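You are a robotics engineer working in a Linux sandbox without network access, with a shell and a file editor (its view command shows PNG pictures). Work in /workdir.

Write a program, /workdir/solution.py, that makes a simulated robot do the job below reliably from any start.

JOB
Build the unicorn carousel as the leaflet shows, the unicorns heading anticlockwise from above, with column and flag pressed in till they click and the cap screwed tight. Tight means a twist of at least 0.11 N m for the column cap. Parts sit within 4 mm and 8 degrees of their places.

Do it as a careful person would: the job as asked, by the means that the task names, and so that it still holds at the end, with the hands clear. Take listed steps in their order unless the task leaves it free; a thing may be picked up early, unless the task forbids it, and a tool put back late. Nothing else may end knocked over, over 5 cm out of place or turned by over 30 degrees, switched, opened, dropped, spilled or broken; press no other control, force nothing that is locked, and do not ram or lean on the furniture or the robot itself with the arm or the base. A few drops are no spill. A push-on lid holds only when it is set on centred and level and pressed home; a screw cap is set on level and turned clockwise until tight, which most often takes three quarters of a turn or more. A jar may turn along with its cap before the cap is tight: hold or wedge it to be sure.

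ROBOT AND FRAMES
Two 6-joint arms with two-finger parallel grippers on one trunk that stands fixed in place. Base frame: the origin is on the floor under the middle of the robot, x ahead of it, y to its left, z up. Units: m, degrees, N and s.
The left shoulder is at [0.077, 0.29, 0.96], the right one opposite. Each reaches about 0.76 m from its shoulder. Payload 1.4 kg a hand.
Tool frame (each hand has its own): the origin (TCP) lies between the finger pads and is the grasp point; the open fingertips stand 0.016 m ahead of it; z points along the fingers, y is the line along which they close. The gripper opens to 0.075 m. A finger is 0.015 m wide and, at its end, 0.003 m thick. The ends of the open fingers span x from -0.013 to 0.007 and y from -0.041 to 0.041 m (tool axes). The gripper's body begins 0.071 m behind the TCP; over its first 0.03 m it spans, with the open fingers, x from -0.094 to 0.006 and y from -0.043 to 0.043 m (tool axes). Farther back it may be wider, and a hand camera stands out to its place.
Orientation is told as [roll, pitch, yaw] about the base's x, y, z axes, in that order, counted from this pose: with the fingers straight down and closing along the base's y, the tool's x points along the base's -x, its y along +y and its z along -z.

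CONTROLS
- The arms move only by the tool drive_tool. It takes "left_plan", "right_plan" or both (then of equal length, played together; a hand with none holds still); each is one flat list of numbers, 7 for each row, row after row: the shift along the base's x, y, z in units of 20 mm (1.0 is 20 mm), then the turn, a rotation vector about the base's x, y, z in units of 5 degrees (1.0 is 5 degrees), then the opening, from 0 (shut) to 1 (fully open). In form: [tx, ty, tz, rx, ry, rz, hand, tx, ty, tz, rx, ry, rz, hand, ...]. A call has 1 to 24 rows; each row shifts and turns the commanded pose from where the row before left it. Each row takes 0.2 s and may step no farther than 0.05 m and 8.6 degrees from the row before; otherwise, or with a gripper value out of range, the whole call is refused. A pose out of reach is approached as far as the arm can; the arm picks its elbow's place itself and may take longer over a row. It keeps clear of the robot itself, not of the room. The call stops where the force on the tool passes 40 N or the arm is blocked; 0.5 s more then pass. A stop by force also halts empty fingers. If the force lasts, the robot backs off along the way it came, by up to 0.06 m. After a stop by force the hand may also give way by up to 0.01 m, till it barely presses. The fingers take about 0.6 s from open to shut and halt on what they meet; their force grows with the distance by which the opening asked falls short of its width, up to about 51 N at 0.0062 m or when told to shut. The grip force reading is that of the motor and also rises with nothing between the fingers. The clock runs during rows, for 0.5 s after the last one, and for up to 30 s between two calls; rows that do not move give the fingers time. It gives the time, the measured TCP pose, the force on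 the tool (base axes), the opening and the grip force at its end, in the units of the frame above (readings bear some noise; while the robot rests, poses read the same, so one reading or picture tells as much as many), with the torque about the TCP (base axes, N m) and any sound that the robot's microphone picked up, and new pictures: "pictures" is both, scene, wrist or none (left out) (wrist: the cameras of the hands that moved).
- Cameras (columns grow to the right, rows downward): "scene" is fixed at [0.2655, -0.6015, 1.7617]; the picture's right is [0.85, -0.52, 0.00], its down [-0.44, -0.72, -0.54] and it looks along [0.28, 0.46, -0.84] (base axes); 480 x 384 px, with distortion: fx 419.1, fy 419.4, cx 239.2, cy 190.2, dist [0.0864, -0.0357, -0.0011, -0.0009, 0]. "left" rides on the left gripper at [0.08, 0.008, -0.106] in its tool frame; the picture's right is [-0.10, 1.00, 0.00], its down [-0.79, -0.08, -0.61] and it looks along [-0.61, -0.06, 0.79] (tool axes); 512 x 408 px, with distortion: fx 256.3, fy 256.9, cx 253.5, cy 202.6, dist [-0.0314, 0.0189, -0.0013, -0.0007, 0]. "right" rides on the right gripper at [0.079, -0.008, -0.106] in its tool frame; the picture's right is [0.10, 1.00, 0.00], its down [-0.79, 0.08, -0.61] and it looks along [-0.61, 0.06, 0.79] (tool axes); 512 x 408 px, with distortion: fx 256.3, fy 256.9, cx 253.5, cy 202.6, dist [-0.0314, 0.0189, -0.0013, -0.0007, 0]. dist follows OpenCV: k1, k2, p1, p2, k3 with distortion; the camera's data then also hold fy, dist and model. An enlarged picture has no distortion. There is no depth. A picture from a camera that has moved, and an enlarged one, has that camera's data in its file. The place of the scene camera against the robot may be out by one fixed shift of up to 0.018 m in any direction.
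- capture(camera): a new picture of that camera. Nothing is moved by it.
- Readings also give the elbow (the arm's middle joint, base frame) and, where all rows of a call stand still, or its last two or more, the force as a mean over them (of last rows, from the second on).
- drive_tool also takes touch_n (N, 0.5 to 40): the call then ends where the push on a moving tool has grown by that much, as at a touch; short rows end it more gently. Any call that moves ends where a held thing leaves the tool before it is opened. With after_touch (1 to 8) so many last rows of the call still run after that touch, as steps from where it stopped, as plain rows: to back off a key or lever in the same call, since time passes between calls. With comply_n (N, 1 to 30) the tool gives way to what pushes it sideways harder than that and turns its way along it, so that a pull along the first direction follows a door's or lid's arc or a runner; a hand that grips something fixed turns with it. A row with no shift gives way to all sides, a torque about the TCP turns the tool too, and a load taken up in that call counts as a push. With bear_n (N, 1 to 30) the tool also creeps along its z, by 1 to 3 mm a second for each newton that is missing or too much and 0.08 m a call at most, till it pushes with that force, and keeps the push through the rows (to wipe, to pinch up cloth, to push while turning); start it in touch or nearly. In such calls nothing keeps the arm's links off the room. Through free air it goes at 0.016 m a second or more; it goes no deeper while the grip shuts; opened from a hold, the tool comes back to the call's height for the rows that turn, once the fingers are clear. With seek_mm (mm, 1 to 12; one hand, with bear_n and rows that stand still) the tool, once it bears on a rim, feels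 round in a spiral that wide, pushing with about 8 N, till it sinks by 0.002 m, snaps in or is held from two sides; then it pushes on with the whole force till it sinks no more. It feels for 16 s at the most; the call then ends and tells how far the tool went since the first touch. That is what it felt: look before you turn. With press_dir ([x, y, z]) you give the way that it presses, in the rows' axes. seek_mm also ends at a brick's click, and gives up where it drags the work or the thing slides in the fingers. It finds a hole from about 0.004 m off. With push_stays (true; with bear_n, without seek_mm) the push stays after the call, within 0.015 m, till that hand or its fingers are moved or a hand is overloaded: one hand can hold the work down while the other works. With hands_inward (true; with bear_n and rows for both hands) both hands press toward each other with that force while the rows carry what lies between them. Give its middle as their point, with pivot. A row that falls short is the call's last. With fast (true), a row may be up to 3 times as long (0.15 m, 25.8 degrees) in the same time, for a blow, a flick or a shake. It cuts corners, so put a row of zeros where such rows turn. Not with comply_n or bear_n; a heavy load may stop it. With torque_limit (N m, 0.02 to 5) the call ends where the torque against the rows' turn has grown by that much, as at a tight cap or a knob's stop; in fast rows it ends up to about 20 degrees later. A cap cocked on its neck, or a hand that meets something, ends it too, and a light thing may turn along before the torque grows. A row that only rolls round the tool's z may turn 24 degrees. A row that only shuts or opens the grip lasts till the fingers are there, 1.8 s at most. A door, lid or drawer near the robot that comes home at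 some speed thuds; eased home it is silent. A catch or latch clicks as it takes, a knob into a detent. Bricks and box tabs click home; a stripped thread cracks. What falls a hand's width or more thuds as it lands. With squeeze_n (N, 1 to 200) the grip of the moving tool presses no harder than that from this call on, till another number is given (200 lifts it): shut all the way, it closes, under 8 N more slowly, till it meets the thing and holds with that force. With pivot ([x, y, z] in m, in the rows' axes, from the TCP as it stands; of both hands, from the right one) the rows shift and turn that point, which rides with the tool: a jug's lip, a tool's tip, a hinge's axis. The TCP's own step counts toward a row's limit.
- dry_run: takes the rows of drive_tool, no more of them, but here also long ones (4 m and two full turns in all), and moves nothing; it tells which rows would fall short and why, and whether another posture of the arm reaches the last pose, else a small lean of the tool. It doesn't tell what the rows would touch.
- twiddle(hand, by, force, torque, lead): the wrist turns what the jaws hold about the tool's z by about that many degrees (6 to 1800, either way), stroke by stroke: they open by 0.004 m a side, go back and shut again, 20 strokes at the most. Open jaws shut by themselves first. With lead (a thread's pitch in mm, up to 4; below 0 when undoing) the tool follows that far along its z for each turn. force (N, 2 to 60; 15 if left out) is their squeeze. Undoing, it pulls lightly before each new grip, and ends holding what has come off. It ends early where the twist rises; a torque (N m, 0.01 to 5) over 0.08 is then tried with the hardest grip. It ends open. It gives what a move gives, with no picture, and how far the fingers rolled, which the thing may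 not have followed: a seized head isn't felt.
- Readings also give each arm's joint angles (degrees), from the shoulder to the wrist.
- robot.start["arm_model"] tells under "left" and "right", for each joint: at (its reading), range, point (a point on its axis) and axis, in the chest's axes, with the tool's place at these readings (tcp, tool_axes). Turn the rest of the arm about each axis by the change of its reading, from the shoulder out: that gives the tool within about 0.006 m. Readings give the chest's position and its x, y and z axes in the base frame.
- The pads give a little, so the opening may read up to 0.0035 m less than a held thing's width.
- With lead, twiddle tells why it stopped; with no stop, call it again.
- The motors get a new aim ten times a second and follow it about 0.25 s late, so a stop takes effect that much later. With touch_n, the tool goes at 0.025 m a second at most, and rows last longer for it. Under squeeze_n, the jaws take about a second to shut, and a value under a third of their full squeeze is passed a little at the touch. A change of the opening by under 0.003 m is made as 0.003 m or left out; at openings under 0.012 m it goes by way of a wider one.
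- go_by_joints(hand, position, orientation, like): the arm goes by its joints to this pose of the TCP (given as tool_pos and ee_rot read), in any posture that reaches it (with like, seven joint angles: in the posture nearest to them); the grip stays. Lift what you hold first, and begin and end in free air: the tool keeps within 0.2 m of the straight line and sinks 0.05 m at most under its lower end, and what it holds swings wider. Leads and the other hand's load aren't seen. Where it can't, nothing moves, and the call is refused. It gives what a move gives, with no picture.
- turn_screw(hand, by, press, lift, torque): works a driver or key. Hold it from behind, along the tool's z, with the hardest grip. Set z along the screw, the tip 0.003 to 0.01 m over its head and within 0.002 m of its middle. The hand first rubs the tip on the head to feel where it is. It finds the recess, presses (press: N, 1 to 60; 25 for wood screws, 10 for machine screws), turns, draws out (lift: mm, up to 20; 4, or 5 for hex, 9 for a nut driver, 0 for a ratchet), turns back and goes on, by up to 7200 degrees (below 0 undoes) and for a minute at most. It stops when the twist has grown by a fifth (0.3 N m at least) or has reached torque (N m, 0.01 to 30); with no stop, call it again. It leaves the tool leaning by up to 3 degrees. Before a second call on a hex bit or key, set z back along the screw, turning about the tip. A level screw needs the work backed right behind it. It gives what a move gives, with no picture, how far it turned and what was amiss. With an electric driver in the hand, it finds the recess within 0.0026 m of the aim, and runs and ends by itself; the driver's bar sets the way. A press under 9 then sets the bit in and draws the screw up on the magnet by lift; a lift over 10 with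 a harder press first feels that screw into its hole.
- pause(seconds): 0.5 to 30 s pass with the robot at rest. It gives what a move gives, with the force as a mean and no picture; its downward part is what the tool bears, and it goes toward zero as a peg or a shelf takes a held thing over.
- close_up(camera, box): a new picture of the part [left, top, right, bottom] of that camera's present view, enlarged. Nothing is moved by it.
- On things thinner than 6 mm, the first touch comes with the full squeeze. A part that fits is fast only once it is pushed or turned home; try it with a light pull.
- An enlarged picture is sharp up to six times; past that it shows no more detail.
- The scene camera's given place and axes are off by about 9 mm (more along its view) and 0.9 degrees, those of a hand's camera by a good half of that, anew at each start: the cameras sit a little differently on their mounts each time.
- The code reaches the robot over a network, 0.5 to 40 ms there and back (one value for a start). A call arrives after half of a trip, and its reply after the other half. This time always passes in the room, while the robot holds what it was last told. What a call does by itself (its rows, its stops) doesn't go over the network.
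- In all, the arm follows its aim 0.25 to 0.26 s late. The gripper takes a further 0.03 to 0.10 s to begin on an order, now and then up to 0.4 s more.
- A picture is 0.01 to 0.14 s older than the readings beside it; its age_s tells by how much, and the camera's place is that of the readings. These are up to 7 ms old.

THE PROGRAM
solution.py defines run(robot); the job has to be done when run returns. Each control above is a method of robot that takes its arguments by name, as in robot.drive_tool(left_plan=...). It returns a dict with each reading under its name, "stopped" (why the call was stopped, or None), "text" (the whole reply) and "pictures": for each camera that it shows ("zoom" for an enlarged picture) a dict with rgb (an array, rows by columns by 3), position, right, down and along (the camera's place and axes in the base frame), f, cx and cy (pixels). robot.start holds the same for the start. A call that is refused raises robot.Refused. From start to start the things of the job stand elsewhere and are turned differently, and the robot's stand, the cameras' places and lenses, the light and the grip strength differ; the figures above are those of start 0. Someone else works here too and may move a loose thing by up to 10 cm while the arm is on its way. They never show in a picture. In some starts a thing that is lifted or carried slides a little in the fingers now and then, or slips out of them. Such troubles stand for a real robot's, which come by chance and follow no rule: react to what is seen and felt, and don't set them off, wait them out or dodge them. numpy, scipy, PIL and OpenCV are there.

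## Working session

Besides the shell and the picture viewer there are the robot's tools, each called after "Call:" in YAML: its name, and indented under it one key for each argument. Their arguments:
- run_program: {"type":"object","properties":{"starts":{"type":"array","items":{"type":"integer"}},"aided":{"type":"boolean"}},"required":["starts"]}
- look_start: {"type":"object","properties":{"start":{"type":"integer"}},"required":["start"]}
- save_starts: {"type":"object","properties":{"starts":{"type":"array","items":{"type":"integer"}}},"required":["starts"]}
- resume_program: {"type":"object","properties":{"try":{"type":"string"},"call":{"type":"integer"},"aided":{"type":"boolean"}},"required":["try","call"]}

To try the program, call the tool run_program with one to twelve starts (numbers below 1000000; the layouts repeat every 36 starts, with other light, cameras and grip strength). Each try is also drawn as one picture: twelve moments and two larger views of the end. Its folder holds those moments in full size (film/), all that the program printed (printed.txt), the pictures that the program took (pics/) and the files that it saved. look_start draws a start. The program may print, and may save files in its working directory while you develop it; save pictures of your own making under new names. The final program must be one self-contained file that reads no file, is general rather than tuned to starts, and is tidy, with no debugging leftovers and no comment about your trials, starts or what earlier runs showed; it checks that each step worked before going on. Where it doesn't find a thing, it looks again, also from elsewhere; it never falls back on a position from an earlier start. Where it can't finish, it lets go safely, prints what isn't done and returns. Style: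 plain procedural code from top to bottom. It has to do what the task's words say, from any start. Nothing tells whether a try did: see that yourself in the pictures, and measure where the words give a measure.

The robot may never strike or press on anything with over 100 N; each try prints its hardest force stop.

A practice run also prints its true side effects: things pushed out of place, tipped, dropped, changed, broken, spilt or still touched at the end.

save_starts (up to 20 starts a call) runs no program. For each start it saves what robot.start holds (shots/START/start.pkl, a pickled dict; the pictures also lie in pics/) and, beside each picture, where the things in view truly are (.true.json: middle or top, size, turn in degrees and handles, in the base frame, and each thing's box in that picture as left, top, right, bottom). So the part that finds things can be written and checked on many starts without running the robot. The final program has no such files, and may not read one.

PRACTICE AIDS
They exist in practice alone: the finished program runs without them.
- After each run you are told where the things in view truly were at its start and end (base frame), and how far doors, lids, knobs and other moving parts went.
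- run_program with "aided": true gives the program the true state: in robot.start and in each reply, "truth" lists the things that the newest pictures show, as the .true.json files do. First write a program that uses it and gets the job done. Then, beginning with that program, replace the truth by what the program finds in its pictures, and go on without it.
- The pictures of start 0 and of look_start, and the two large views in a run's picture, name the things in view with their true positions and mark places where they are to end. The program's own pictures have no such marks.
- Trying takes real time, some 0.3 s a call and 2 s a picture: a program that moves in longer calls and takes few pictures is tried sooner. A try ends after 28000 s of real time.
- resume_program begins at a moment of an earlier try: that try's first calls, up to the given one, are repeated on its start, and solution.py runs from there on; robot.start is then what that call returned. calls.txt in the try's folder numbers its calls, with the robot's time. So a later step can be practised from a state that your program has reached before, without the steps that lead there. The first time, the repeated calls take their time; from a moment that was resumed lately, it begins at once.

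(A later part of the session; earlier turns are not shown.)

View /tmp/a.png

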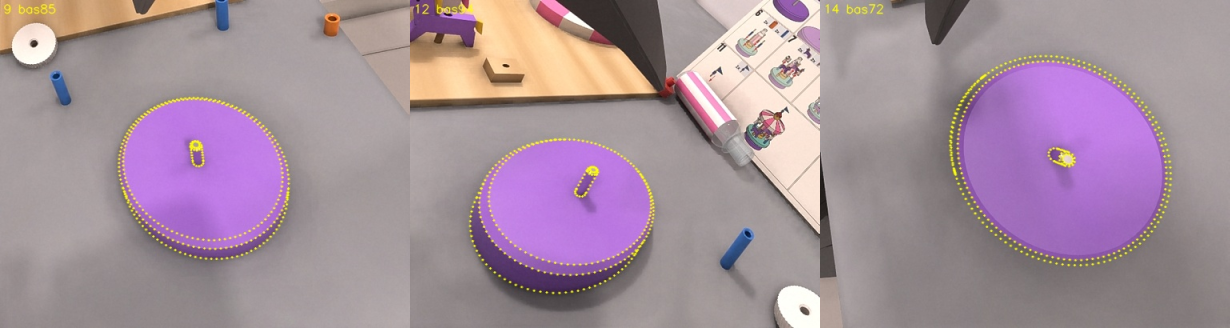

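```bash
cd /workdir && wc -l src/* && ls runs | tail -12 && cat build.py && cat dev/t_x.py && cat dev/debug.py
```

```text
   108 src/10_poses.py
   116 src/20_arm.py
   183 src/30_motion.py
   110 src/40_shapes.py
   158 src/45_parts.py
   164 src/50_room.py
   305 src/60_vision.py
   157 src/65_views.py
   334 src/70_search.py
   284 src/75_plans.py
   542 src/80_handling.py
   250 src/85_turning.py
   105 src/87_headings.py
   278 src/90_steps.py
    45 src/99_run.py
  3139 total
065_start4
065_start7
065_start8
066_start4
067_start10
067_start11
067_start12
067_start13
067_start14
067_start15
067_start2
067_start4
#!/usr/bin/env python3
import sys,glob,re
arg=sys.argv[1] if len(sys.argv)>1 else ''
parts=[open(f).read().rstrip('\n') for f in sorted(glob.glob('/workdir/src/[0-9]*.py'))]
text='\n\n\n'.join(parts)+'\n'
if arg=='final':
    text=''.join(l for l in text.splitlines(True) if not l.rstrip().endswith('#D'))
else:
    text+='\n'+open('/workdir/dev/debug.py').read()
    open('/workdir/dev/lib.py','w').write(text)
    if arg=='lib': sys.exit()
    if arg: text+='\n'+open(arg).read()
compile(text,'solution.py','exec')
open('/workdir/solution.py','w').write(text)
_bring=bring
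def bring(arm,job):
    if job['kind'] in UNICORNS and not _DBG.get('forced'):
        _DBG['forced']=1;say('FORCED regrip');lay_aside(arm);raise Trouble('test')
    _bring(arm,job)
_install=install
def install(jobs):
    if jobs[0]['kind'] in UNICORNS:
        r=np.random.default_rng();j=jobs[r.integers(4)];a=r.choice([-1,1])*r.uniform(10,35)
        j['seat']=j['seat']@turn(Z,a*DEG);say('FORCED twist',j['kind'],round(a))
    _install(jobs)
import pickle as _pk, time as _tm, os as _os
np.set_printoptions(precision=2,suppress=True,linewidth=170)
_DBG={'calls':0,'pics':[],'t0':_tm.time()}
def say(*a):
    with open('log.txt','a') as f: print(f"[{_DBG['calls']}|{WORLD.get('reply',{}).get('clock',0):.0f}]",*a,file=f)
def trace(arm,plan,reply):
    _DBG['calls']+=1
    if [l for l in reply['text'].splitlines() if not l.startswith(('left_','right_','chest','clock','stops so')) and 'allow a turn' not in l]: say('EVENT',arm['side'],[l for l in reply['text'].splitlines() if not l.startswith(('left_','right_','chest','clock','stops so')) and 'allow a turn' not in l])
def mm(v): return np.round(np.asarray(v)*1e3,1)
def dg(v): return np.round(np.asarray(v)/DEG,2)
def md(v): return f'{mm(v[:3])}{dg(v[3:])}'
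def radial(arm,v):
    u=unit((arm['held']['pose'][:3,3]-arm['root'][:3,3])[:2]);return mm([v@u,v@[-u[1],u[0]]])
def keep(name,obj): _pk.dump(obj,open(name+'.pkl','wb'))
def load(path): return _pk.load(open(path,'rb'))
def slim(p): return {**{k:p[k] for k in ('rgb','f','centre','hands')},'pose':p['pose'].copy(),'side':p['arm']['side'] if 'arm' in p else p['side'],'n':p.get('n',-1),'scale':p.get('scale',p['f']/.4),'loads':[dict(kind=l['kind'],pose=l['pose'].copy()) for l in p.get('loads',[])]}
def fat(p):
    p=dict(p);p['smooth']=cv2.GaussianBlur(p['rgb'].astype(np.float32),(0,0),.8);p['pose']=p['pose'].copy();p.setdefault('scale',p['f']/.4);p['loads']=[dict(l,shape=SHAPES[l['kind']]) for l in p.get('loads',[])]
    for a in WORLD['arms']:
        if a['side']==p['side']: p['arm']=a
    return p
def snapped(p,told):
    _DBG['calls']+=1;p['n']=_DBG['calls'];a=p['arm']
    p['drift']=difference(standing(told['position'],told['along'],told['right']),tool_pose(a['stand'],a['read'])@a['given mount'])
    if _DBG.get('keep'): _DBG['pics'].append(dict(slim(p),tag=_DBG.get('tag')))
def overlay(p,things,z=1.5,text=''):
    im=cv2.resize(p['rgb'],None,fx=z,fy=z,interpolation=cv2.INTER_CUBIC)
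    for k,t in enumerate(things):
        for x in drawn(p,t)[1]: cv2.circle(im,tuple(np.round(((x+.5)*z-.5)*16).astype(int).tolist()),13,[(255,255,0),(0,255,0),(0,255,255),(255,0,0)][k%4],-1,cv2.LINE_AA,4)
    im=np.ascontiguousarray(im[::-1,::-1]);cv2.putText(im,text,(4,16),0,.5,(255,255,0),1,cv2.LINE_AA)
    return im
def fitted(pictures,ts,cues):
    _DBG['cues']=cues
    if _DBG.get('draw'):
        _os.makedirs('fit',exist_ok=True)
        for i,p in enumerate(pictures):
            cv2.imwrite(f"fit/{p.get('n',0):04d}.jpg",overlay(p,ts,1,f"{p.get('n')} "+' '.join(f"{t['kind'][:3]}{t['match'][i]*100:.0f}" for t in ts))[:,:,::-1])
def grid(ims,cols=3,scale=1,out='/tmp/a.png'):
    ims=[cv2.resize(np.ascontiguousarray(i),None,fx=scale,fy=scale,interpolation=cv2.INTER_CUBIC if scale>1 else cv2.INTER_AREA) for i in ims]
    h=max(i.shape[0] for i in ims);w=max(i.shape[1] for i in ims);M=np.zeros(((len(ims)+cols-1)//cols*h,cols*w,3),np.uint8)
    for k,i in enumerate(ims): M[k//cols*h:k//cols*h+i.shape[0],k%cols*w:k%cols*w+i.shape[1]]=i
    cv2.imwrite(out,M[:,:,::-1])
def begin(robot):
    WORLD['robot']=robot;WORLD['arms']=[new_arm('left',1,robot.start),new_arm('right',-1,robot.start)];take_readings(robot.start)
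def save_world(name):
    shapes=bare();keep(name,dict(arms=WORLD['arms'],things=WORLD['things'],extra={k:v for k,v in WORLD.items() if k not in ('robot','arms','things','reply','tiles','calibration')}));say('saved',name)
    for t,s in zip(WORLD['things'],shapes): t['shape']=s
def load_world(path,robot=None):
    D=load(path);WORLD.update(D['extra']);WORLD['arms']=D['arms'];WORLD['things']=D['things']
    if things_of('room'):
        things_of('room')[0]['kind']='stand';new_thing('walls',shift(*things_of('base')[0]['pose'][:2,3],TABLE))
    for t in D['things']: t['shape']=SHAPES[t['kind']];t.setdefault('lean',np.eye(4));t.setdefault('squash',np.eye(4))
    things_of('base')[0].setdefault('home',shift(*things_of('base')[0]['pose'][:2,3],TABLE))
    if 'middle' not in D['extra']: WORLD['middle']=things_of('base')[0]['pose'][:2,3];WORLD['clicked']=any(t['placed'] for t in things_of('column'))
    if robot: WORLD['robot']=robot;take_readings(robot.start)
    return D
def bare():
    shapes=[t.pop('shape') for t in WORLD['things']]
    return shapes
def looked(pictures,arm,thing,spread,span):
    if not _DBG.get('looks'): return
    _os.makedirs('looks',exist_ok=True);shapes=bare()
    P=[dict(slim(p),rgb=cv2.imencode('.jpg',p['rgb'],[cv2.IMWRITE_JPEG_QUALITY,97])[1]) for p in pictures]
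    keep(f"looks/{_DBG['calls']:04d}",dict(arms=WORLD['arms'],things=WORLD['things'],extra=dict(built=WORLD.get('built',[])),args=(P,arm,thing,spread,span)))
    for t,s in zip(WORLD['things'],shapes): t['shape']=s
def load_look(path):
    P,arm,thing,spread,span=load_world(path)['args']
    return [fat(dict(p,rgb=cv2.imdecode(p['rgb'],1))) for p in P],arm,thing,spread,span
def tell(tag,arm=None,names=('roof flag','column cap','striped column','carousel deck','carousel base')):
    T=WORLD['robot'].capture(camera='scene');_DBG['calls']+=1;L=T.get('truth')
    if L is None: return
    L=L['things'] if isinstance(L,dict) else L
    d={t['name']:t for t in L}
    say(tag,*[f"{n[-4:]} {np.round(np.array(d[n]['centre'])*1000).astype(int)} {d[n]['yaw']} t{d[n].get('tilt')}" for n in names if n in d])
def resumed(robot):
    if 'from' not in _DBG: return 0
    load_world('/workdir/runs/'+_DBG['from'][0]+'.pkl',robot);_DBG.get('fix',lambda:0)()
    return _DBG['from'][1]
_DBG['looks']=1;_DBG['save']=1;_DBG['draw']=1

_new_arm=new_arm
def new_arm(side,sign,start):
    if 'from' not in _DBG: return _new_arm(side,sign,start)
    return dict([a for a in load('/workdir/runs/'+_DBG['from'][0]+'.pkl')['arms'] if a['side']==side][0],held=None)
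```

```bash
cd /workdir && cat src/65_views.py src/70_search.py
```

```text
# ---------------------------------------------------------------------------------------- views

def viewpoints(arm, aims, radius, distances, elevations, obstacles=None, count=5000):
    """Random clear postures from which the hand's camera sees a ball round one of the aims."""
    lens = arm["lens"]
    spots = RANDOM.uniform(0, arm["size"], (1000, 2))
    sights = unit(np.insert((spots - [lens["cx"], lens["cy"]]) / lens["f"], 2, 1, axis=1))
    ranges = RANDOM.uniform(*distances, 1000)
    hand = moved_balls(inv(arm["mount"]), hand_balls(arm["width"])[:IN_VIEW])
    spare = np.arccos(sights @ unit(hand[:, :3]).T) - hand[:, 3] / norm(hand[:, :3], axis=1)
    rim = np.minimum(spots, arm["size"] - spots).min(1) / lens["f"] * sights[:, 2] ** 2
    spare = np.minimum(spare.min(1), rim) * ranges * (sights[:, 2] > 0.8)
    chosen = RANDOM.choice(np.flatnonzero(spare > min(radius, np.quantile(spare, 0.98))), count)
    centres = RANDOM.choice(np.reshape(aims, (-1, 3)), count)
    heading = bearing(centres - arm["root"][:3, 3]) + RANDOM.uniform(-110, 110, count) * DEG
    cameras = (hand_pose(heading, RANDOM.uniform(-35, 100, count) * DEG)
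               @ turn(Z, RANDOM.uniform(-60, 60, count) * DEG) @ arm["mount"])
    along = np.einsum("nij,nj->ni", cameras[:, :3, :3], sights[chosen])
    cameras[:, :3, 3] = centres - along * ranges[chosen, None]
    joints = solve_joints(arm["root"], cameras @ inv(arm["mount"]))
    elevation = np.arcsin(-along[:, 2]) / DEG
    good = (leeway(joints) > 3 * DEG) & (elevation > elevations[0]) & (elevation < elevations[1])
    joints = joints[good & (joints[:, 2] > 50 * DEG)][:250]     # a stretched arm is read badly
    return joints[room(arm, joints, obstacles) > 0.025]


def sightlines(arm, postures, points, things):
    """For each posture and point: whether the camera sees it, and the way from it to the camera."""
    cameras, lens = tool_pose(arm["root"], postures) @ arm["mount"], arm["lens"]
    local, eyes = carry(inv(cameras), points), cameras[:, :3, 3]
    spots = local[..., :2] / np.maximum(local[..., 2:], MM) * lens["f"] + [lens["cx"], lens["cy"]]
    seen = ((spots > 8) & (spots < arm["size"] - 8)).all(-1)
    own = moved_balls(inv(arm["mount"]), hand_balls(arm["width"])[:IN_VIEW])
    beside = arm_balls(other(arm), posture(other(arm)), other(arm)["width"])
    for row, eye, ahead in zip(seen, eyes, local):
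        row[row] = ~(hidden_by_balls(own, ahead[row], np.zeros(3))
                     | hidden_by_balls(beside, points[row], eye))
    solid = [thing for thing in things if thing["kind"] != "unknown"]
    return seen & ~hidden_by_solids(solid, points, eyes), eyes[:, None] - points


def tour(arm, postures, points, things, count, near_enough):
    """Visit postures that between them show the points well and from different sides."""
    seen, ways = sightlines(arm, postures, points, things)
    wanted = seen / np.maximum(norm(ways, axis=-1), near_enough) ** 3 * (0.3 + unit(ways)[..., 2])
    for _ in range(count):
        gain = wanted.sum(1) / (wanted.sum(1).max(initial=0) + 1e-9)
        i = go_to_one(arm, postures, 0.05 * effort(arm, postures) - gain)
        yield
        apart = norm(unit(ways) - unit(ways[i]), axis=-1)
        wanted = wanted * np.where(seen[i], 0.55 * np.minimum(apart, 0.9), 1)


def go_to_one(arm, postures, costs):
    """Travel to the cheapest of some postures that there is a way to."""
    for i in np.argsort(costs)[:4]:
        path = find_way(arm, postures[i])
        if path:
            follow(arm, path)
            return i
    raise Trouble(f"no posture for the {arm['side']} arm to go to")


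def effort(arm, postures):
    return norm((postures - posture(arm)) * [1, 1, 1, 0.5, 0.5, 0.3], axis=-1)


def park(arm):
    """Draw the arm back to its own side; with a part in its hand, it stays above the table."""
    rest = np.array([15 * arm["sign"], -15, 90, 75, 0, 0]) * DEG
    if arm["held"]:
        place = shift(max(WORLD["middle"][0] - 0.06, 0.36), 0.36 * arm["sign"], TABLE + 0.24)
        rest = solve_joints(arm["root"], place @ hand_pose(0.0, 35 * DEG))
    if effort(arm, rest) > 5 * DEG:
        travel(arm, rest)


# ---------------------------------------------------------------------------------- calibration

CALIBRATION_SPREAD = np.r_[[6 * MM] * 3, [DEG] * 3, [3 * MM] * 3, [0.5 * DEG] * 3,
                           0, [1.5 * DEG] * 5, [0.3] * 12]


def set_calibration(arm, values):
    values = values * CALIBRATION_SPREAD
    arm.update(root=arm["stand"] @ twist(values[:6]), mount=arm["given mount"] @ twist(values[6:12]),
               offset=values[12:18], sag=SAG * (1 + values[18:24]), play=PLAY * (1 + values[24:]))


def solve_calibration(base, views):
    """Fit both arms' errors and the base's place to the views; gives each view's misfit."""
    count = len(CALIBRATION_SPREAD)

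    def misfits(values):
        base["pose"] = shift(*values[-2:] * 0.01, TABLE)
        errors = []
        for arm, own, part in zip(WORLD["arms"], views, values[:-2].reshape(2, count)):
            set_calibration(arm, part)
            if own:
                read, torques, slack, seen, weights, _ = map(np.array, zip(*own))
                joints = read + arm["offset"] + arm["sag"] * torques - arm["play"] * slack
                error = difference(tool_pose(arm["root"], joints) @ arm["mount"] @ seen, base["pose"])
                errors.append(np.einsum("nij,nj->ni", weights, error))
        return np.concatenate(errors)

    first = np.r_[np.zeros(2 * count), base["pose"][:2, 3] / 0.01]
    result = least_squares(lambda values: np.r_[misfits(values).ravel(), values[:-2]], first,
                           method="lm", xtol=1e-4, ftol=1e-4)
    WORLD["calibration"] = result.x  #D
    return norm(misfits(result.x), axis=1)


def view_base(arm, base, doubt):
    """One sighting of the base for the calibration, or None."""
    picture = snap(arm, middle_of(base), 0.07 + doubt)
    trial = {**base, "original": base}
    for attempt in range(20):
        jitter = RANDOM.normal(0, min(attempt, 1), 6) * np.repeat([0.4 * doubt, 2.5 * DEG], 3)
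        trial["pose"] = nudged(base["pose"], jitter * [1, 1, 1, 1, 1, 0])
        information = fit([picture], [([trial], doubt + 0.01)], [near(trial, 40, 10, base["pose"])])
        if trial["match"][0] > 0.7 and trial["points"][0] > 120:
            spread = inv(information) / 4 + np.diag(np.r_[[0.25 * MM] * 3, [0.06 * DEG] * 2, 1] ** 2)
            return (arm["read"], weight_torques(arm["read"]), arm["slack"],
                    inv(picture["pose"]) @ trial["pose"], np.linalg.cholesky(inv(spread)).T,
                    table_grey(picture, trial))
    return None


def table_grey(picture, base):
    """The colour of the bare table round the base."""
    points, eye = carry(base["pose"], circle(80, 0, 60) * MM), picture["pose"][:3, 3]
    points = points[~hidden_by_things([base], points, eye)]
    return np.median(sample(picture["smooth"], pixels(picture, points)[None])[0], axis=0)


def calibrate(base):
    """Look at the base from many postures and learn how the arms and cameras truly stand."""
    views = [[], []]
    for arm, own in zip(WORLD["arms"], views):
        park(other(arm))
        been, missed = [posture(arm)], 0
        while len(own) < 9:
            postures = viewpoints(arm, middle_of(base), 0.07 if own else 0.085, (0.22, 0.45),
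                                  (35 if own else 55, 85))
            apart = norm((postures[:, None] - np.array(been)) * [2, 1, 1, 1, 1, 0.6], axis=2).min(1)
            go_to_one(arm, postures, -apart if own else effort(arm, postures))
            been.append(posture(arm))
            view = view_base(arm, base, 0.04 if len(own) < 2 else 0.015)
            missed += view is None
            if missed > 2 + len(own):
                return False
            if view:
                own.append(view)
                misfits = solve_calibration(base, views)
        arm["grey"] = np.median([view[-1] for view in own], axis=0)
        say("cal", arm["side"], missed, misfits.round(1), arm["grey"])  #D
    return misfits.max() < 10
# ------------------------------------------------------------------------------- finding things

# Ranges of hue and saturation and the least brightness, with the table's grey as 1.
COLOURS = {"purple": (250, 295, 0.33, 1, 0.45), "teal": (140, 185, 0.18, 1, 0.6),
           "blue": (200, 235, 0.4, 1, 0.4), "red": (345, 9, 0.35, 1, 0.5),
           "orange": (9, 29, 0.64, 1, 0.5), "gold": (30, 55, 0.64, 1, 0.4),
           "brass": (31, 55, 0.55, 1, 0.35), "wood": (22, 50, 0.3, 0.68, 0.7),
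           "pink": (310, 350, 0.25, 0.8, 0.6), "white": (0, 359.99, 0, 0.27, 1.25)}


def coloured(picture, colour, lenience=0.0):
    if "hsv" not in picture:
        picture["hsv"] = cv2.split(cv2.cvtColor(picture["smooth"] / picture["arm"]["grey"],
                                                cv2.COLOR_RGB2HSV))
    hue, saturation, value = picture["hsv"]
    first, last, dull, vivid, dark = COLOURS[colour]
    return (((hue - first) % 360 <= (last - first) % 360) & (saturation >= dull - lenience)
            & (saturation <= vivid) & (value > dark - 2.5 * lenience))


def uncovered(picture, things, boards):
    """A mask of the picture that is 0 where the hands or these things are."""
    mask = np.ones(picture["rgb"].shape[:2], np.uint8)
    hands = moved_balls(inv(picture["pose"]), picture["hands"])
    for (x, y, z, radius) in hands[hands[:, 2] > 0.02]:
        spot = np.array([x, y]) / z * picture["f"] + picture["centre"]
        cv2.circle(mask, np.int32(spot).tolist(), int(1.1 * radius / z * picture["f"]), 0, -1)
    for thing in things:
        for solid in thing["shape"]["solids"][thing["kind"].endswith("board") and not boards:]:
            points = carry(thing["pose"], corners_of(solid))
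            if carry(inv(picture["pose"]), points)[:, 2].max() > 0.02:
                hull = cv2.convexHull(np.int32(pixels(picture, points).clip(-9000, 9000)))
                cv2.fillConvexPoly(mask, hull, 0)
    return cv2.erode(mask, np.ones((5, 5)))


def evidence(pictures, thing, decoys=()):
    """For each picture and colour of the thing: 1 where it shows, -1 where not, 0 if in doubt."""
    known = [one for one in all_but(thing) if one["sure"]] + list(decoys)
    maps = []
    for picture in pictures:
        free = uncovered(picture, known, thing["kind"] == "board")
        blur = max(1, MM * picture["scale"])
        maps.append([])
        for colour, _ in thing["shape"]["paint"]:
            value = np.maximum(2.0 * coloured(picture, colour), coloured(picture, "white")) - 1
            value = cv2.dilate(np.float32(value), np.ones((2 * round(blur) + 1,) * 2)) * free
            maps[-1].append(np.pad(cv2.GaussianBlur(value, (0, 0), 1.3 * blur), 1))
    return maps


def support(pictures, maps, shape, poses):
    """For each pose and picture, how well the colours agree, from -1 to 1."""
    def values(picture, image, points):
        return sample(image, pixels(picture, carry(poses, points)) + 1)

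    scores = []
    for picture, images in zip(pictures, maps):
        means = [values(picture, image, points).mean(1)
                 for image, (_, points) in zip(images, shape["paint"])]
        scores.append(0.5 * means[0] + 0.5 * np.mean(means, axis=0))
        if "surround" in shape:
            scores[-1] -= values(picture, images[0], shape["surround"] * MM).clip(0).mean(1)
    return np.array(scores).T


def resting(shape, rest, rows):
    """Poses on the table. Rows are x, y, lift, yaw and two tilts."""
    x, y, lift, yaw, roll, pitch = rows.T
    poses = (shift(x, y) @ turn(X, roll) @ turn(Y, pitch) @ turn(Z, yaw) @ turn(X, rest * DEG)
             @ shift(*-shape["paint"][0][1].mean(0)))
    poses[:, 2, 3] += TABLE + abs(lift) - carry(poses, shape["corners"])[..., 2].min(1)
    return poses


def search(thing, pictures, maps):
    """The poses, one for each way of lying, that fit the colours best; the best comes first."""
    shape, found = thing["shape"], []
    height = TABLE + min(shape["middle"][2], 0.02)
    seeds = np.vstack([on_level(picture, np.argwhere(images[0] > 0.2)[:, ::-1] - 1, height)
                       for picture, images in zip(pictures, maps)])
    low, high = WORLD["middle"] + shape.get("area", ((-0.3, -0.7), (0.45, 0.7)))
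    seeds = seeds[((seeds[:, :2] > low) & (seeds[:, :2] < high)).all(1)]
    if not len(seeds):
        return []
    _, first = np.unique(np.round(seeds / (shape["radius"] / 8)), axis=0, return_index=True)
    free = np.array([1, 1, 0, 1, 0, 0] if shape.get("level") else [1] * 6)
    spread = np.r_[[0.3 * shape["radius"]] * 2, 4 * MM, 0.7, [min(0.12, 0.004 / shape["radius"])] * 2]
    for rest in shape["rests"]:
        rows = RANDOM.normal(0, spread * [1, 1, 1, 10, 0.5, 0.5], (3000, 6)) * free
        rows[:, :2] += seeds[RANDOM.choice(first, 3000), :2]
        for step in 0.72 ** np.arange(9):
            rows[:, :2] = rows[:, :2].clip(low, high)
            poses = resting(shape, rest, rows)
            scores = support(pictures, maps, shape, poses).clip(-0.4).sum(1)
            scores -= 0.05 * norm(rows[:, [2, 4, 5]] / [0.01, 0.2, 0.2], axis=1) ** 2
            best = np.argsort(-scores)[:int(60 * step) + 5]
            steps = RANDOM.normal(0, step * spread, (400, 6)) * RANDOM.integers(0, 2, (400, 6))
            rows = np.r_[rows[best], rows[RANDOM.choice(best, 400)] + steps * free]
        found.append((scores[best[0]], poses[best[0]]))
    thing["scores"] = sorted([score for score, _ in found])[::-1]  #D
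    return [pose for _, pose in sorted(found, key=lambda pair: -pair[0])]


def variants(thing, pose):
    """The pose turned in the ways that the thing's colours cannot tell apart."""
    centre = shift(*carry(pose, thing["shape"]["paint"][0][1].mean(0)))
    return [centre @ turn(Z, yaw * DEG) @ inv(centre) @ pose
            for yaw in thing["shape"].get("yaws", [0])]


def refine(thing, pictures, guesses, doubt=4 * MM, spread=(15, 10)):
    """Fit the outline from each guess and keep the best; gives the share of it that fits."""
    if thing["shape"].get("level"):
        spread = (20, 20, 1), (0.3, 0.3, 10)
    cameras, best = [picture["pose"] for picture in pictures], (-1, thing["pose"])
    for guess in guesses:
        thing["pose"] = guess
        fit(pictures, [([thing], doubt)],
            [near(thing, *spread)] + [near(picture, 0.8, 0.15) for picture in pictures])
        best = max(best, (share_of([thing]), thing["pose"]), key=lambda pair: pair[0])
        for picture, camera in zip(pictures, cameras):
            picture["pose"] = camera
    thing["pose"] = best[1]
    return best[0]


def ground_under(points):
    """The height of the table, the board or the carousel's top below each point."""
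    heights = np.full(np.shape(points)[:-1], TABLE)
    for board in things_of("pole board", "unicorn board"):
        heights[(abs(carry(inv(board["pose"]), points)[..., :2]) < [0.139, 0.134]).all(-1)] += BOARD * MM
    for thing in things_of("base") + [deck for deck in things_of("deck") if deck["placed"]]:
        solid = thing["shape"]["solids"][0]
        over = norm((points - thing["pose"][:3, 3])[..., :2], axis=-1) < solid[6]
        heights[over] = thing["pose"][2, 3] + 2 * solid[5]
    return heights


def lay_down(thing, pictures):
    """Move a loose thing along the line of sight till it rests on the table or on a board."""
    corners = carry(thing["pose"], thing["shape"]["corners"])
    gap = (corners[:, 2] - ground_under(corners + 4 * MM * unit(middle_of(thing) - corners))).min()
    if gap < -4 * MM:
        gap = corners[:, 2].min() - ground_under(middle_of(thing)[None])[0]
    flat = abs(wrapped(lean(thing["pose"]), 90 * DEG)) < 3 * DEG or thing["kind"] == "flag"
    if -8 * MM < gap < (5 * MM if flat else 0):
        sight = unit(sum(unit(picture["pose"][:3, 3] - middle_of(thing)) for picture in pictures))
        step = sight * sight[2] / (sight[2] ** 2 + 0.2)       # a level view tells no distance
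        thing["pose"] = shift(-gap * step[0], -gap * step[1], -gap) @ thing["pose"]
    say("gap", mm(gap))  #D


def colour_share(pictures, thing):
    """Of a thing's coloured points that nothing else hides, the share that shows its colour."""
    others, hits = [one for one in all_but(thing) if one["sure"]], [0]
    for picture, (colour, local) in itertools.product(pictures, thing["shape"]["paint"]):
        points, eye = carry(thing["pose"], local), picture["pose"][:3, 3]
        seen = ~hidden_by_balls(picture["hands"], points, eye) & ~hidden_by_things(others, points, eye)
        shown = sample(np.float32(coloured(picture, colour, 0.1)), pixels(picture, points)[None])
        hits.extend(shown[0, seen])
    return np.mean(hits)


def recognise(thing, pictures):
    """Find a thing's exact pose in close pictures; tells whether it is there."""
    maps, before = evidence(pictures, thing), thing["pose"]
    share = refine(thing, pictures, [before]) if thing["sure"] else 0
    for _ in range(2):
        if share < 0.72:
            guesses = [variant for pose in search(thing, pictures, maps)
                       for variant in variants(thing, pose)]
            share = refine(thing, pictures, guesses + [thing["pose"]])
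    colours = support(pictures, maps, thing["shape"], thing["pose"][None]).mean()
    say("recognise", thing["kind"], f"share {share:.2f} colours {colours:.2f}", mm(middle_of(thing)), f"lean {lean(thing['pose']) / DEG:.1f} moved {norm(difference(thing['pose'], before)[:3]) / MM:.1f}")  #D
    thing["sure"] = (share > 0.5 and colours > 0.1
                     or share > 0.75 and colour_share(pictures, thing) > 0.3)
    if thing["sure"]:
        lay_down(thing, pictures)
    else:
        thing["pose"] = before
    return thing["sure"]


def nearer_arm(point):
    return min(WORLD["arms"], key=lambda arm: norm(arm["stand"][:3, 3] - point))


def views_of(thing, margin=0.015):
    """Pictures of a thing from two sides."""
    centre, radius = middle_of(thing), thing["shape"]["radius"]
    arm = min(WORLD["arms"], key=lambda arm: bool(arm["held"]) + norm(arm["stand"][:3, 3] - centre))
    park(other(arm))
    _DBG["tag"] = (thing["kind"], _DBG["calls"], thing["pose"].copy())  #D
    corners = thing["shape"]["corners"]
    points = centre + 0.8 * (carry(thing["pose"], RANDOM.choice(corners, 24)) - centre)
    postures = viewpoints(arm, centre, radius + margin, (0.17 + radius, 0.36 + radius), (25, 85))
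    return [snap(arm, centre, radius + margin)
            for _ in tour(arm, postures, points, all_but(thing), 2, 0.3 + radius)]


def survey(arms, xs, ys, count):
    """Pictures of a part of the table; each arm takes those of its own side."""
    pictures = []
    _DBG["tag"] = None  #D
    for arm in arms:
        park(other(arm))
        points = lattice(xs, ys, [TABLE + 0.01])
        points = points[(points[:, 1] * arm["sign"] > -0.1) | (len(arms) == 1)]
        postures = viewpoints(arm, points, 0.1, (0.3, 0.5), (35, 90))
        pictures += [snap(arm) for _ in tour(arm, postures, points, WORLD["things"], count, 0.42)]
    return pictures


def survey_table():
    x, y = WORLD["middle"]
    return survey(WORLD["arms"], x + np.arange(-0.2, 0.32, 0.05), y + np.arange(-0.56, 0.55, 0.05), 7)


def spot(thing, pictures):
    """Look closely at the likeliest places of a thing in these pictures, till it is found."""
    decoys = []
    for _ in range(3):
        for pose in search(thing, pictures, evidence(pictures, thing, decoys))[:1]:
            thing.update(pose=pose, sure=False)
            if recognise(thing, views_of(thing)):
                return True
            decoys.append(dict(thing))
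    return False


def locate(thing):
    """Make sure of where a loose thing is: where it was, else near by, else anywhere."""
    if recognise(thing, views_of(thing)):
        return
    centre, offsets = middle_of(thing), np.arange(-0.15, 0.16, 0.05)
    if not (spot(thing, survey([nearer_arm(centre)], centre[0] + offsets, centre[1] + offsets, 3))
            or spot(thing, survey_table())):
        raise Trouble(f"the {thing['kind']} is not to be found")


def best_pictures(pictures, thing, count=5):
    return sorted(pictures, key=lambda picture: -len(drawn(picture, thing)[0]))[:count]


def find_large(kind, pictures):
    """Something large enough to be fitted in the survey's pictures, with more of them if need be."""
    thing = new_thing(kind, np.eye(4))
    for needed in (0.7, 0.65, 0.6, 0.55, 0.5):
        for pose in search(thing, pictures, evidence(pictures, thing)):
            thing["pose"] = pose
            share = refine(thing, best_pictures(pictures, thing), variants(thing, pose), 0.012)
            say(kind, f"{share:.2f}", mm(middle_of(thing)))  #D
            if share > needed:
                thing["sure"] = True
                return
            if needed < 0.68:
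                pictures += views_of(thing)
    raise Trouble(f"the {kind} is not to be found")


def find_small(kind, pictures):
    thing = new_thing(kind, np.eye(4))
    for _ in range(2):
        if spot(thing, pictures):
            return
        pictures += survey_table()
    raise Trouble(f"the {kind} is not to be found")


def stock_boards(pictures):
    """Tell the two boards apart and put in the poles and unicorns that stand on them."""
    shape = SHAPES["unicorn board"]
    maps = evidence(pictures, {"kind": "unicorn board", "shape": shape})
    stable = max(things_of("board"), key=lambda board: support(
        pictures, maps, shape, board["pose"] @ turn(Z, np.arange(4) * 90 * DEG)).sum(1).max())
    for board in things_of("board"):
        board["kind"] = "unicorn board" if board is stable else "pole board"
        board["shape"] = SHAPES[board["kind"]]
        options = board["pose"] @ turn(Z, np.arange(4) * 90 * DEG)
        if board is stable:
            options = [options[support(pictures, maps, shape, options).sum(1).argmax()]]
        share = refine(board, best_pictures(pictures, board), options, 0.006)
        say(board["kind"], f"{share:.2f}", dg(bearing(board["pose"][:3, 0])))  #D
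    rack, stable = things_of("pole board")[0]["pose"], things_of("unicorn board")[0]["pose"]
    poses = np.array([stable @ shift(x * MM, y * MM, BOARD * MM) @ turn(Z, np.pi)
                      for x, y in UNICORN_PEGS])
    probe = {"kind": "purple unicorn", "shape": SHAPES["purple unicorn"]}
    purple = support(pictures, evidence(pictures, probe), probe["shape"], poses).sum(1)
    say("purple", purple)  #D
    for pose, score in zip(poses, purple):
        kind = "purple unicorn" if score > np.median(purple) else "white unicorn"
        new_thing(kind, pose)["sure"] = True
    for x, y in RACK_HOLES:
        new_thing("pole", rack @ shift(x * MM, y * MM, BOARD * MM))["sure"] = True


def find_base():
    """Find the base by its colour and calibrate the arms on it."""
    for arm in WORLD["arms"]:
        park(arm)
    base = new_thing("base", np.eye(4))
    points = lattice(np.arange(0.3, 0.7, 0.06), np.arange(-0.18, 0.2, 0.06), [TABLE])
    for arm in WORLD["arms"] * 2:
        park(other(arm))
        postures = viewpoints(arm, points.mean(0), 0.13, (0.36, 0.5), (50, 90))
        pictures = [snap(arm) for _ in tour(arm, postures, points, WORLD["things"], 2, 0.42)]
        for pose in search(base, pictures, evidence(pictures, base)):
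            base["pose"] = pose
            things_of("walls")[0]["pose"] = shift(*pose[:2, 3], TABLE)
            if calibrate(base):
                base.update(sure=True, home=base["pose"])
                WORLD["middle"] = base["pose"][:2, 3]
                return
    raise Trouble("the base is not to be found")


def take_stock():
    """Find everything on the table, keeping high above it until it is known."""
    new_thing("stand", np.eye(4))
    new_thing("walls", shift(0.45, 0.1, TABLE))
    unknown = new_thing("unknown", np.eye(4))
    find_base()
    pictures = survey_table()
    WORLD["tiles"] = pictures  #D
    find_large("leaflet", pictures)
    for kind in ("deck", "canopy", "column"):
        find_small(kind, pictures)
    find_large("board", pictures)
    find_large("board", pictures)
    stock_boards(pictures)
    for kind in ["disc", "cap", "crown", "flag"] + ["long straw", "short straw"] * 2:
        find_small(kind, pictures)
    WORLD["things"] = all_but(unknown)
```

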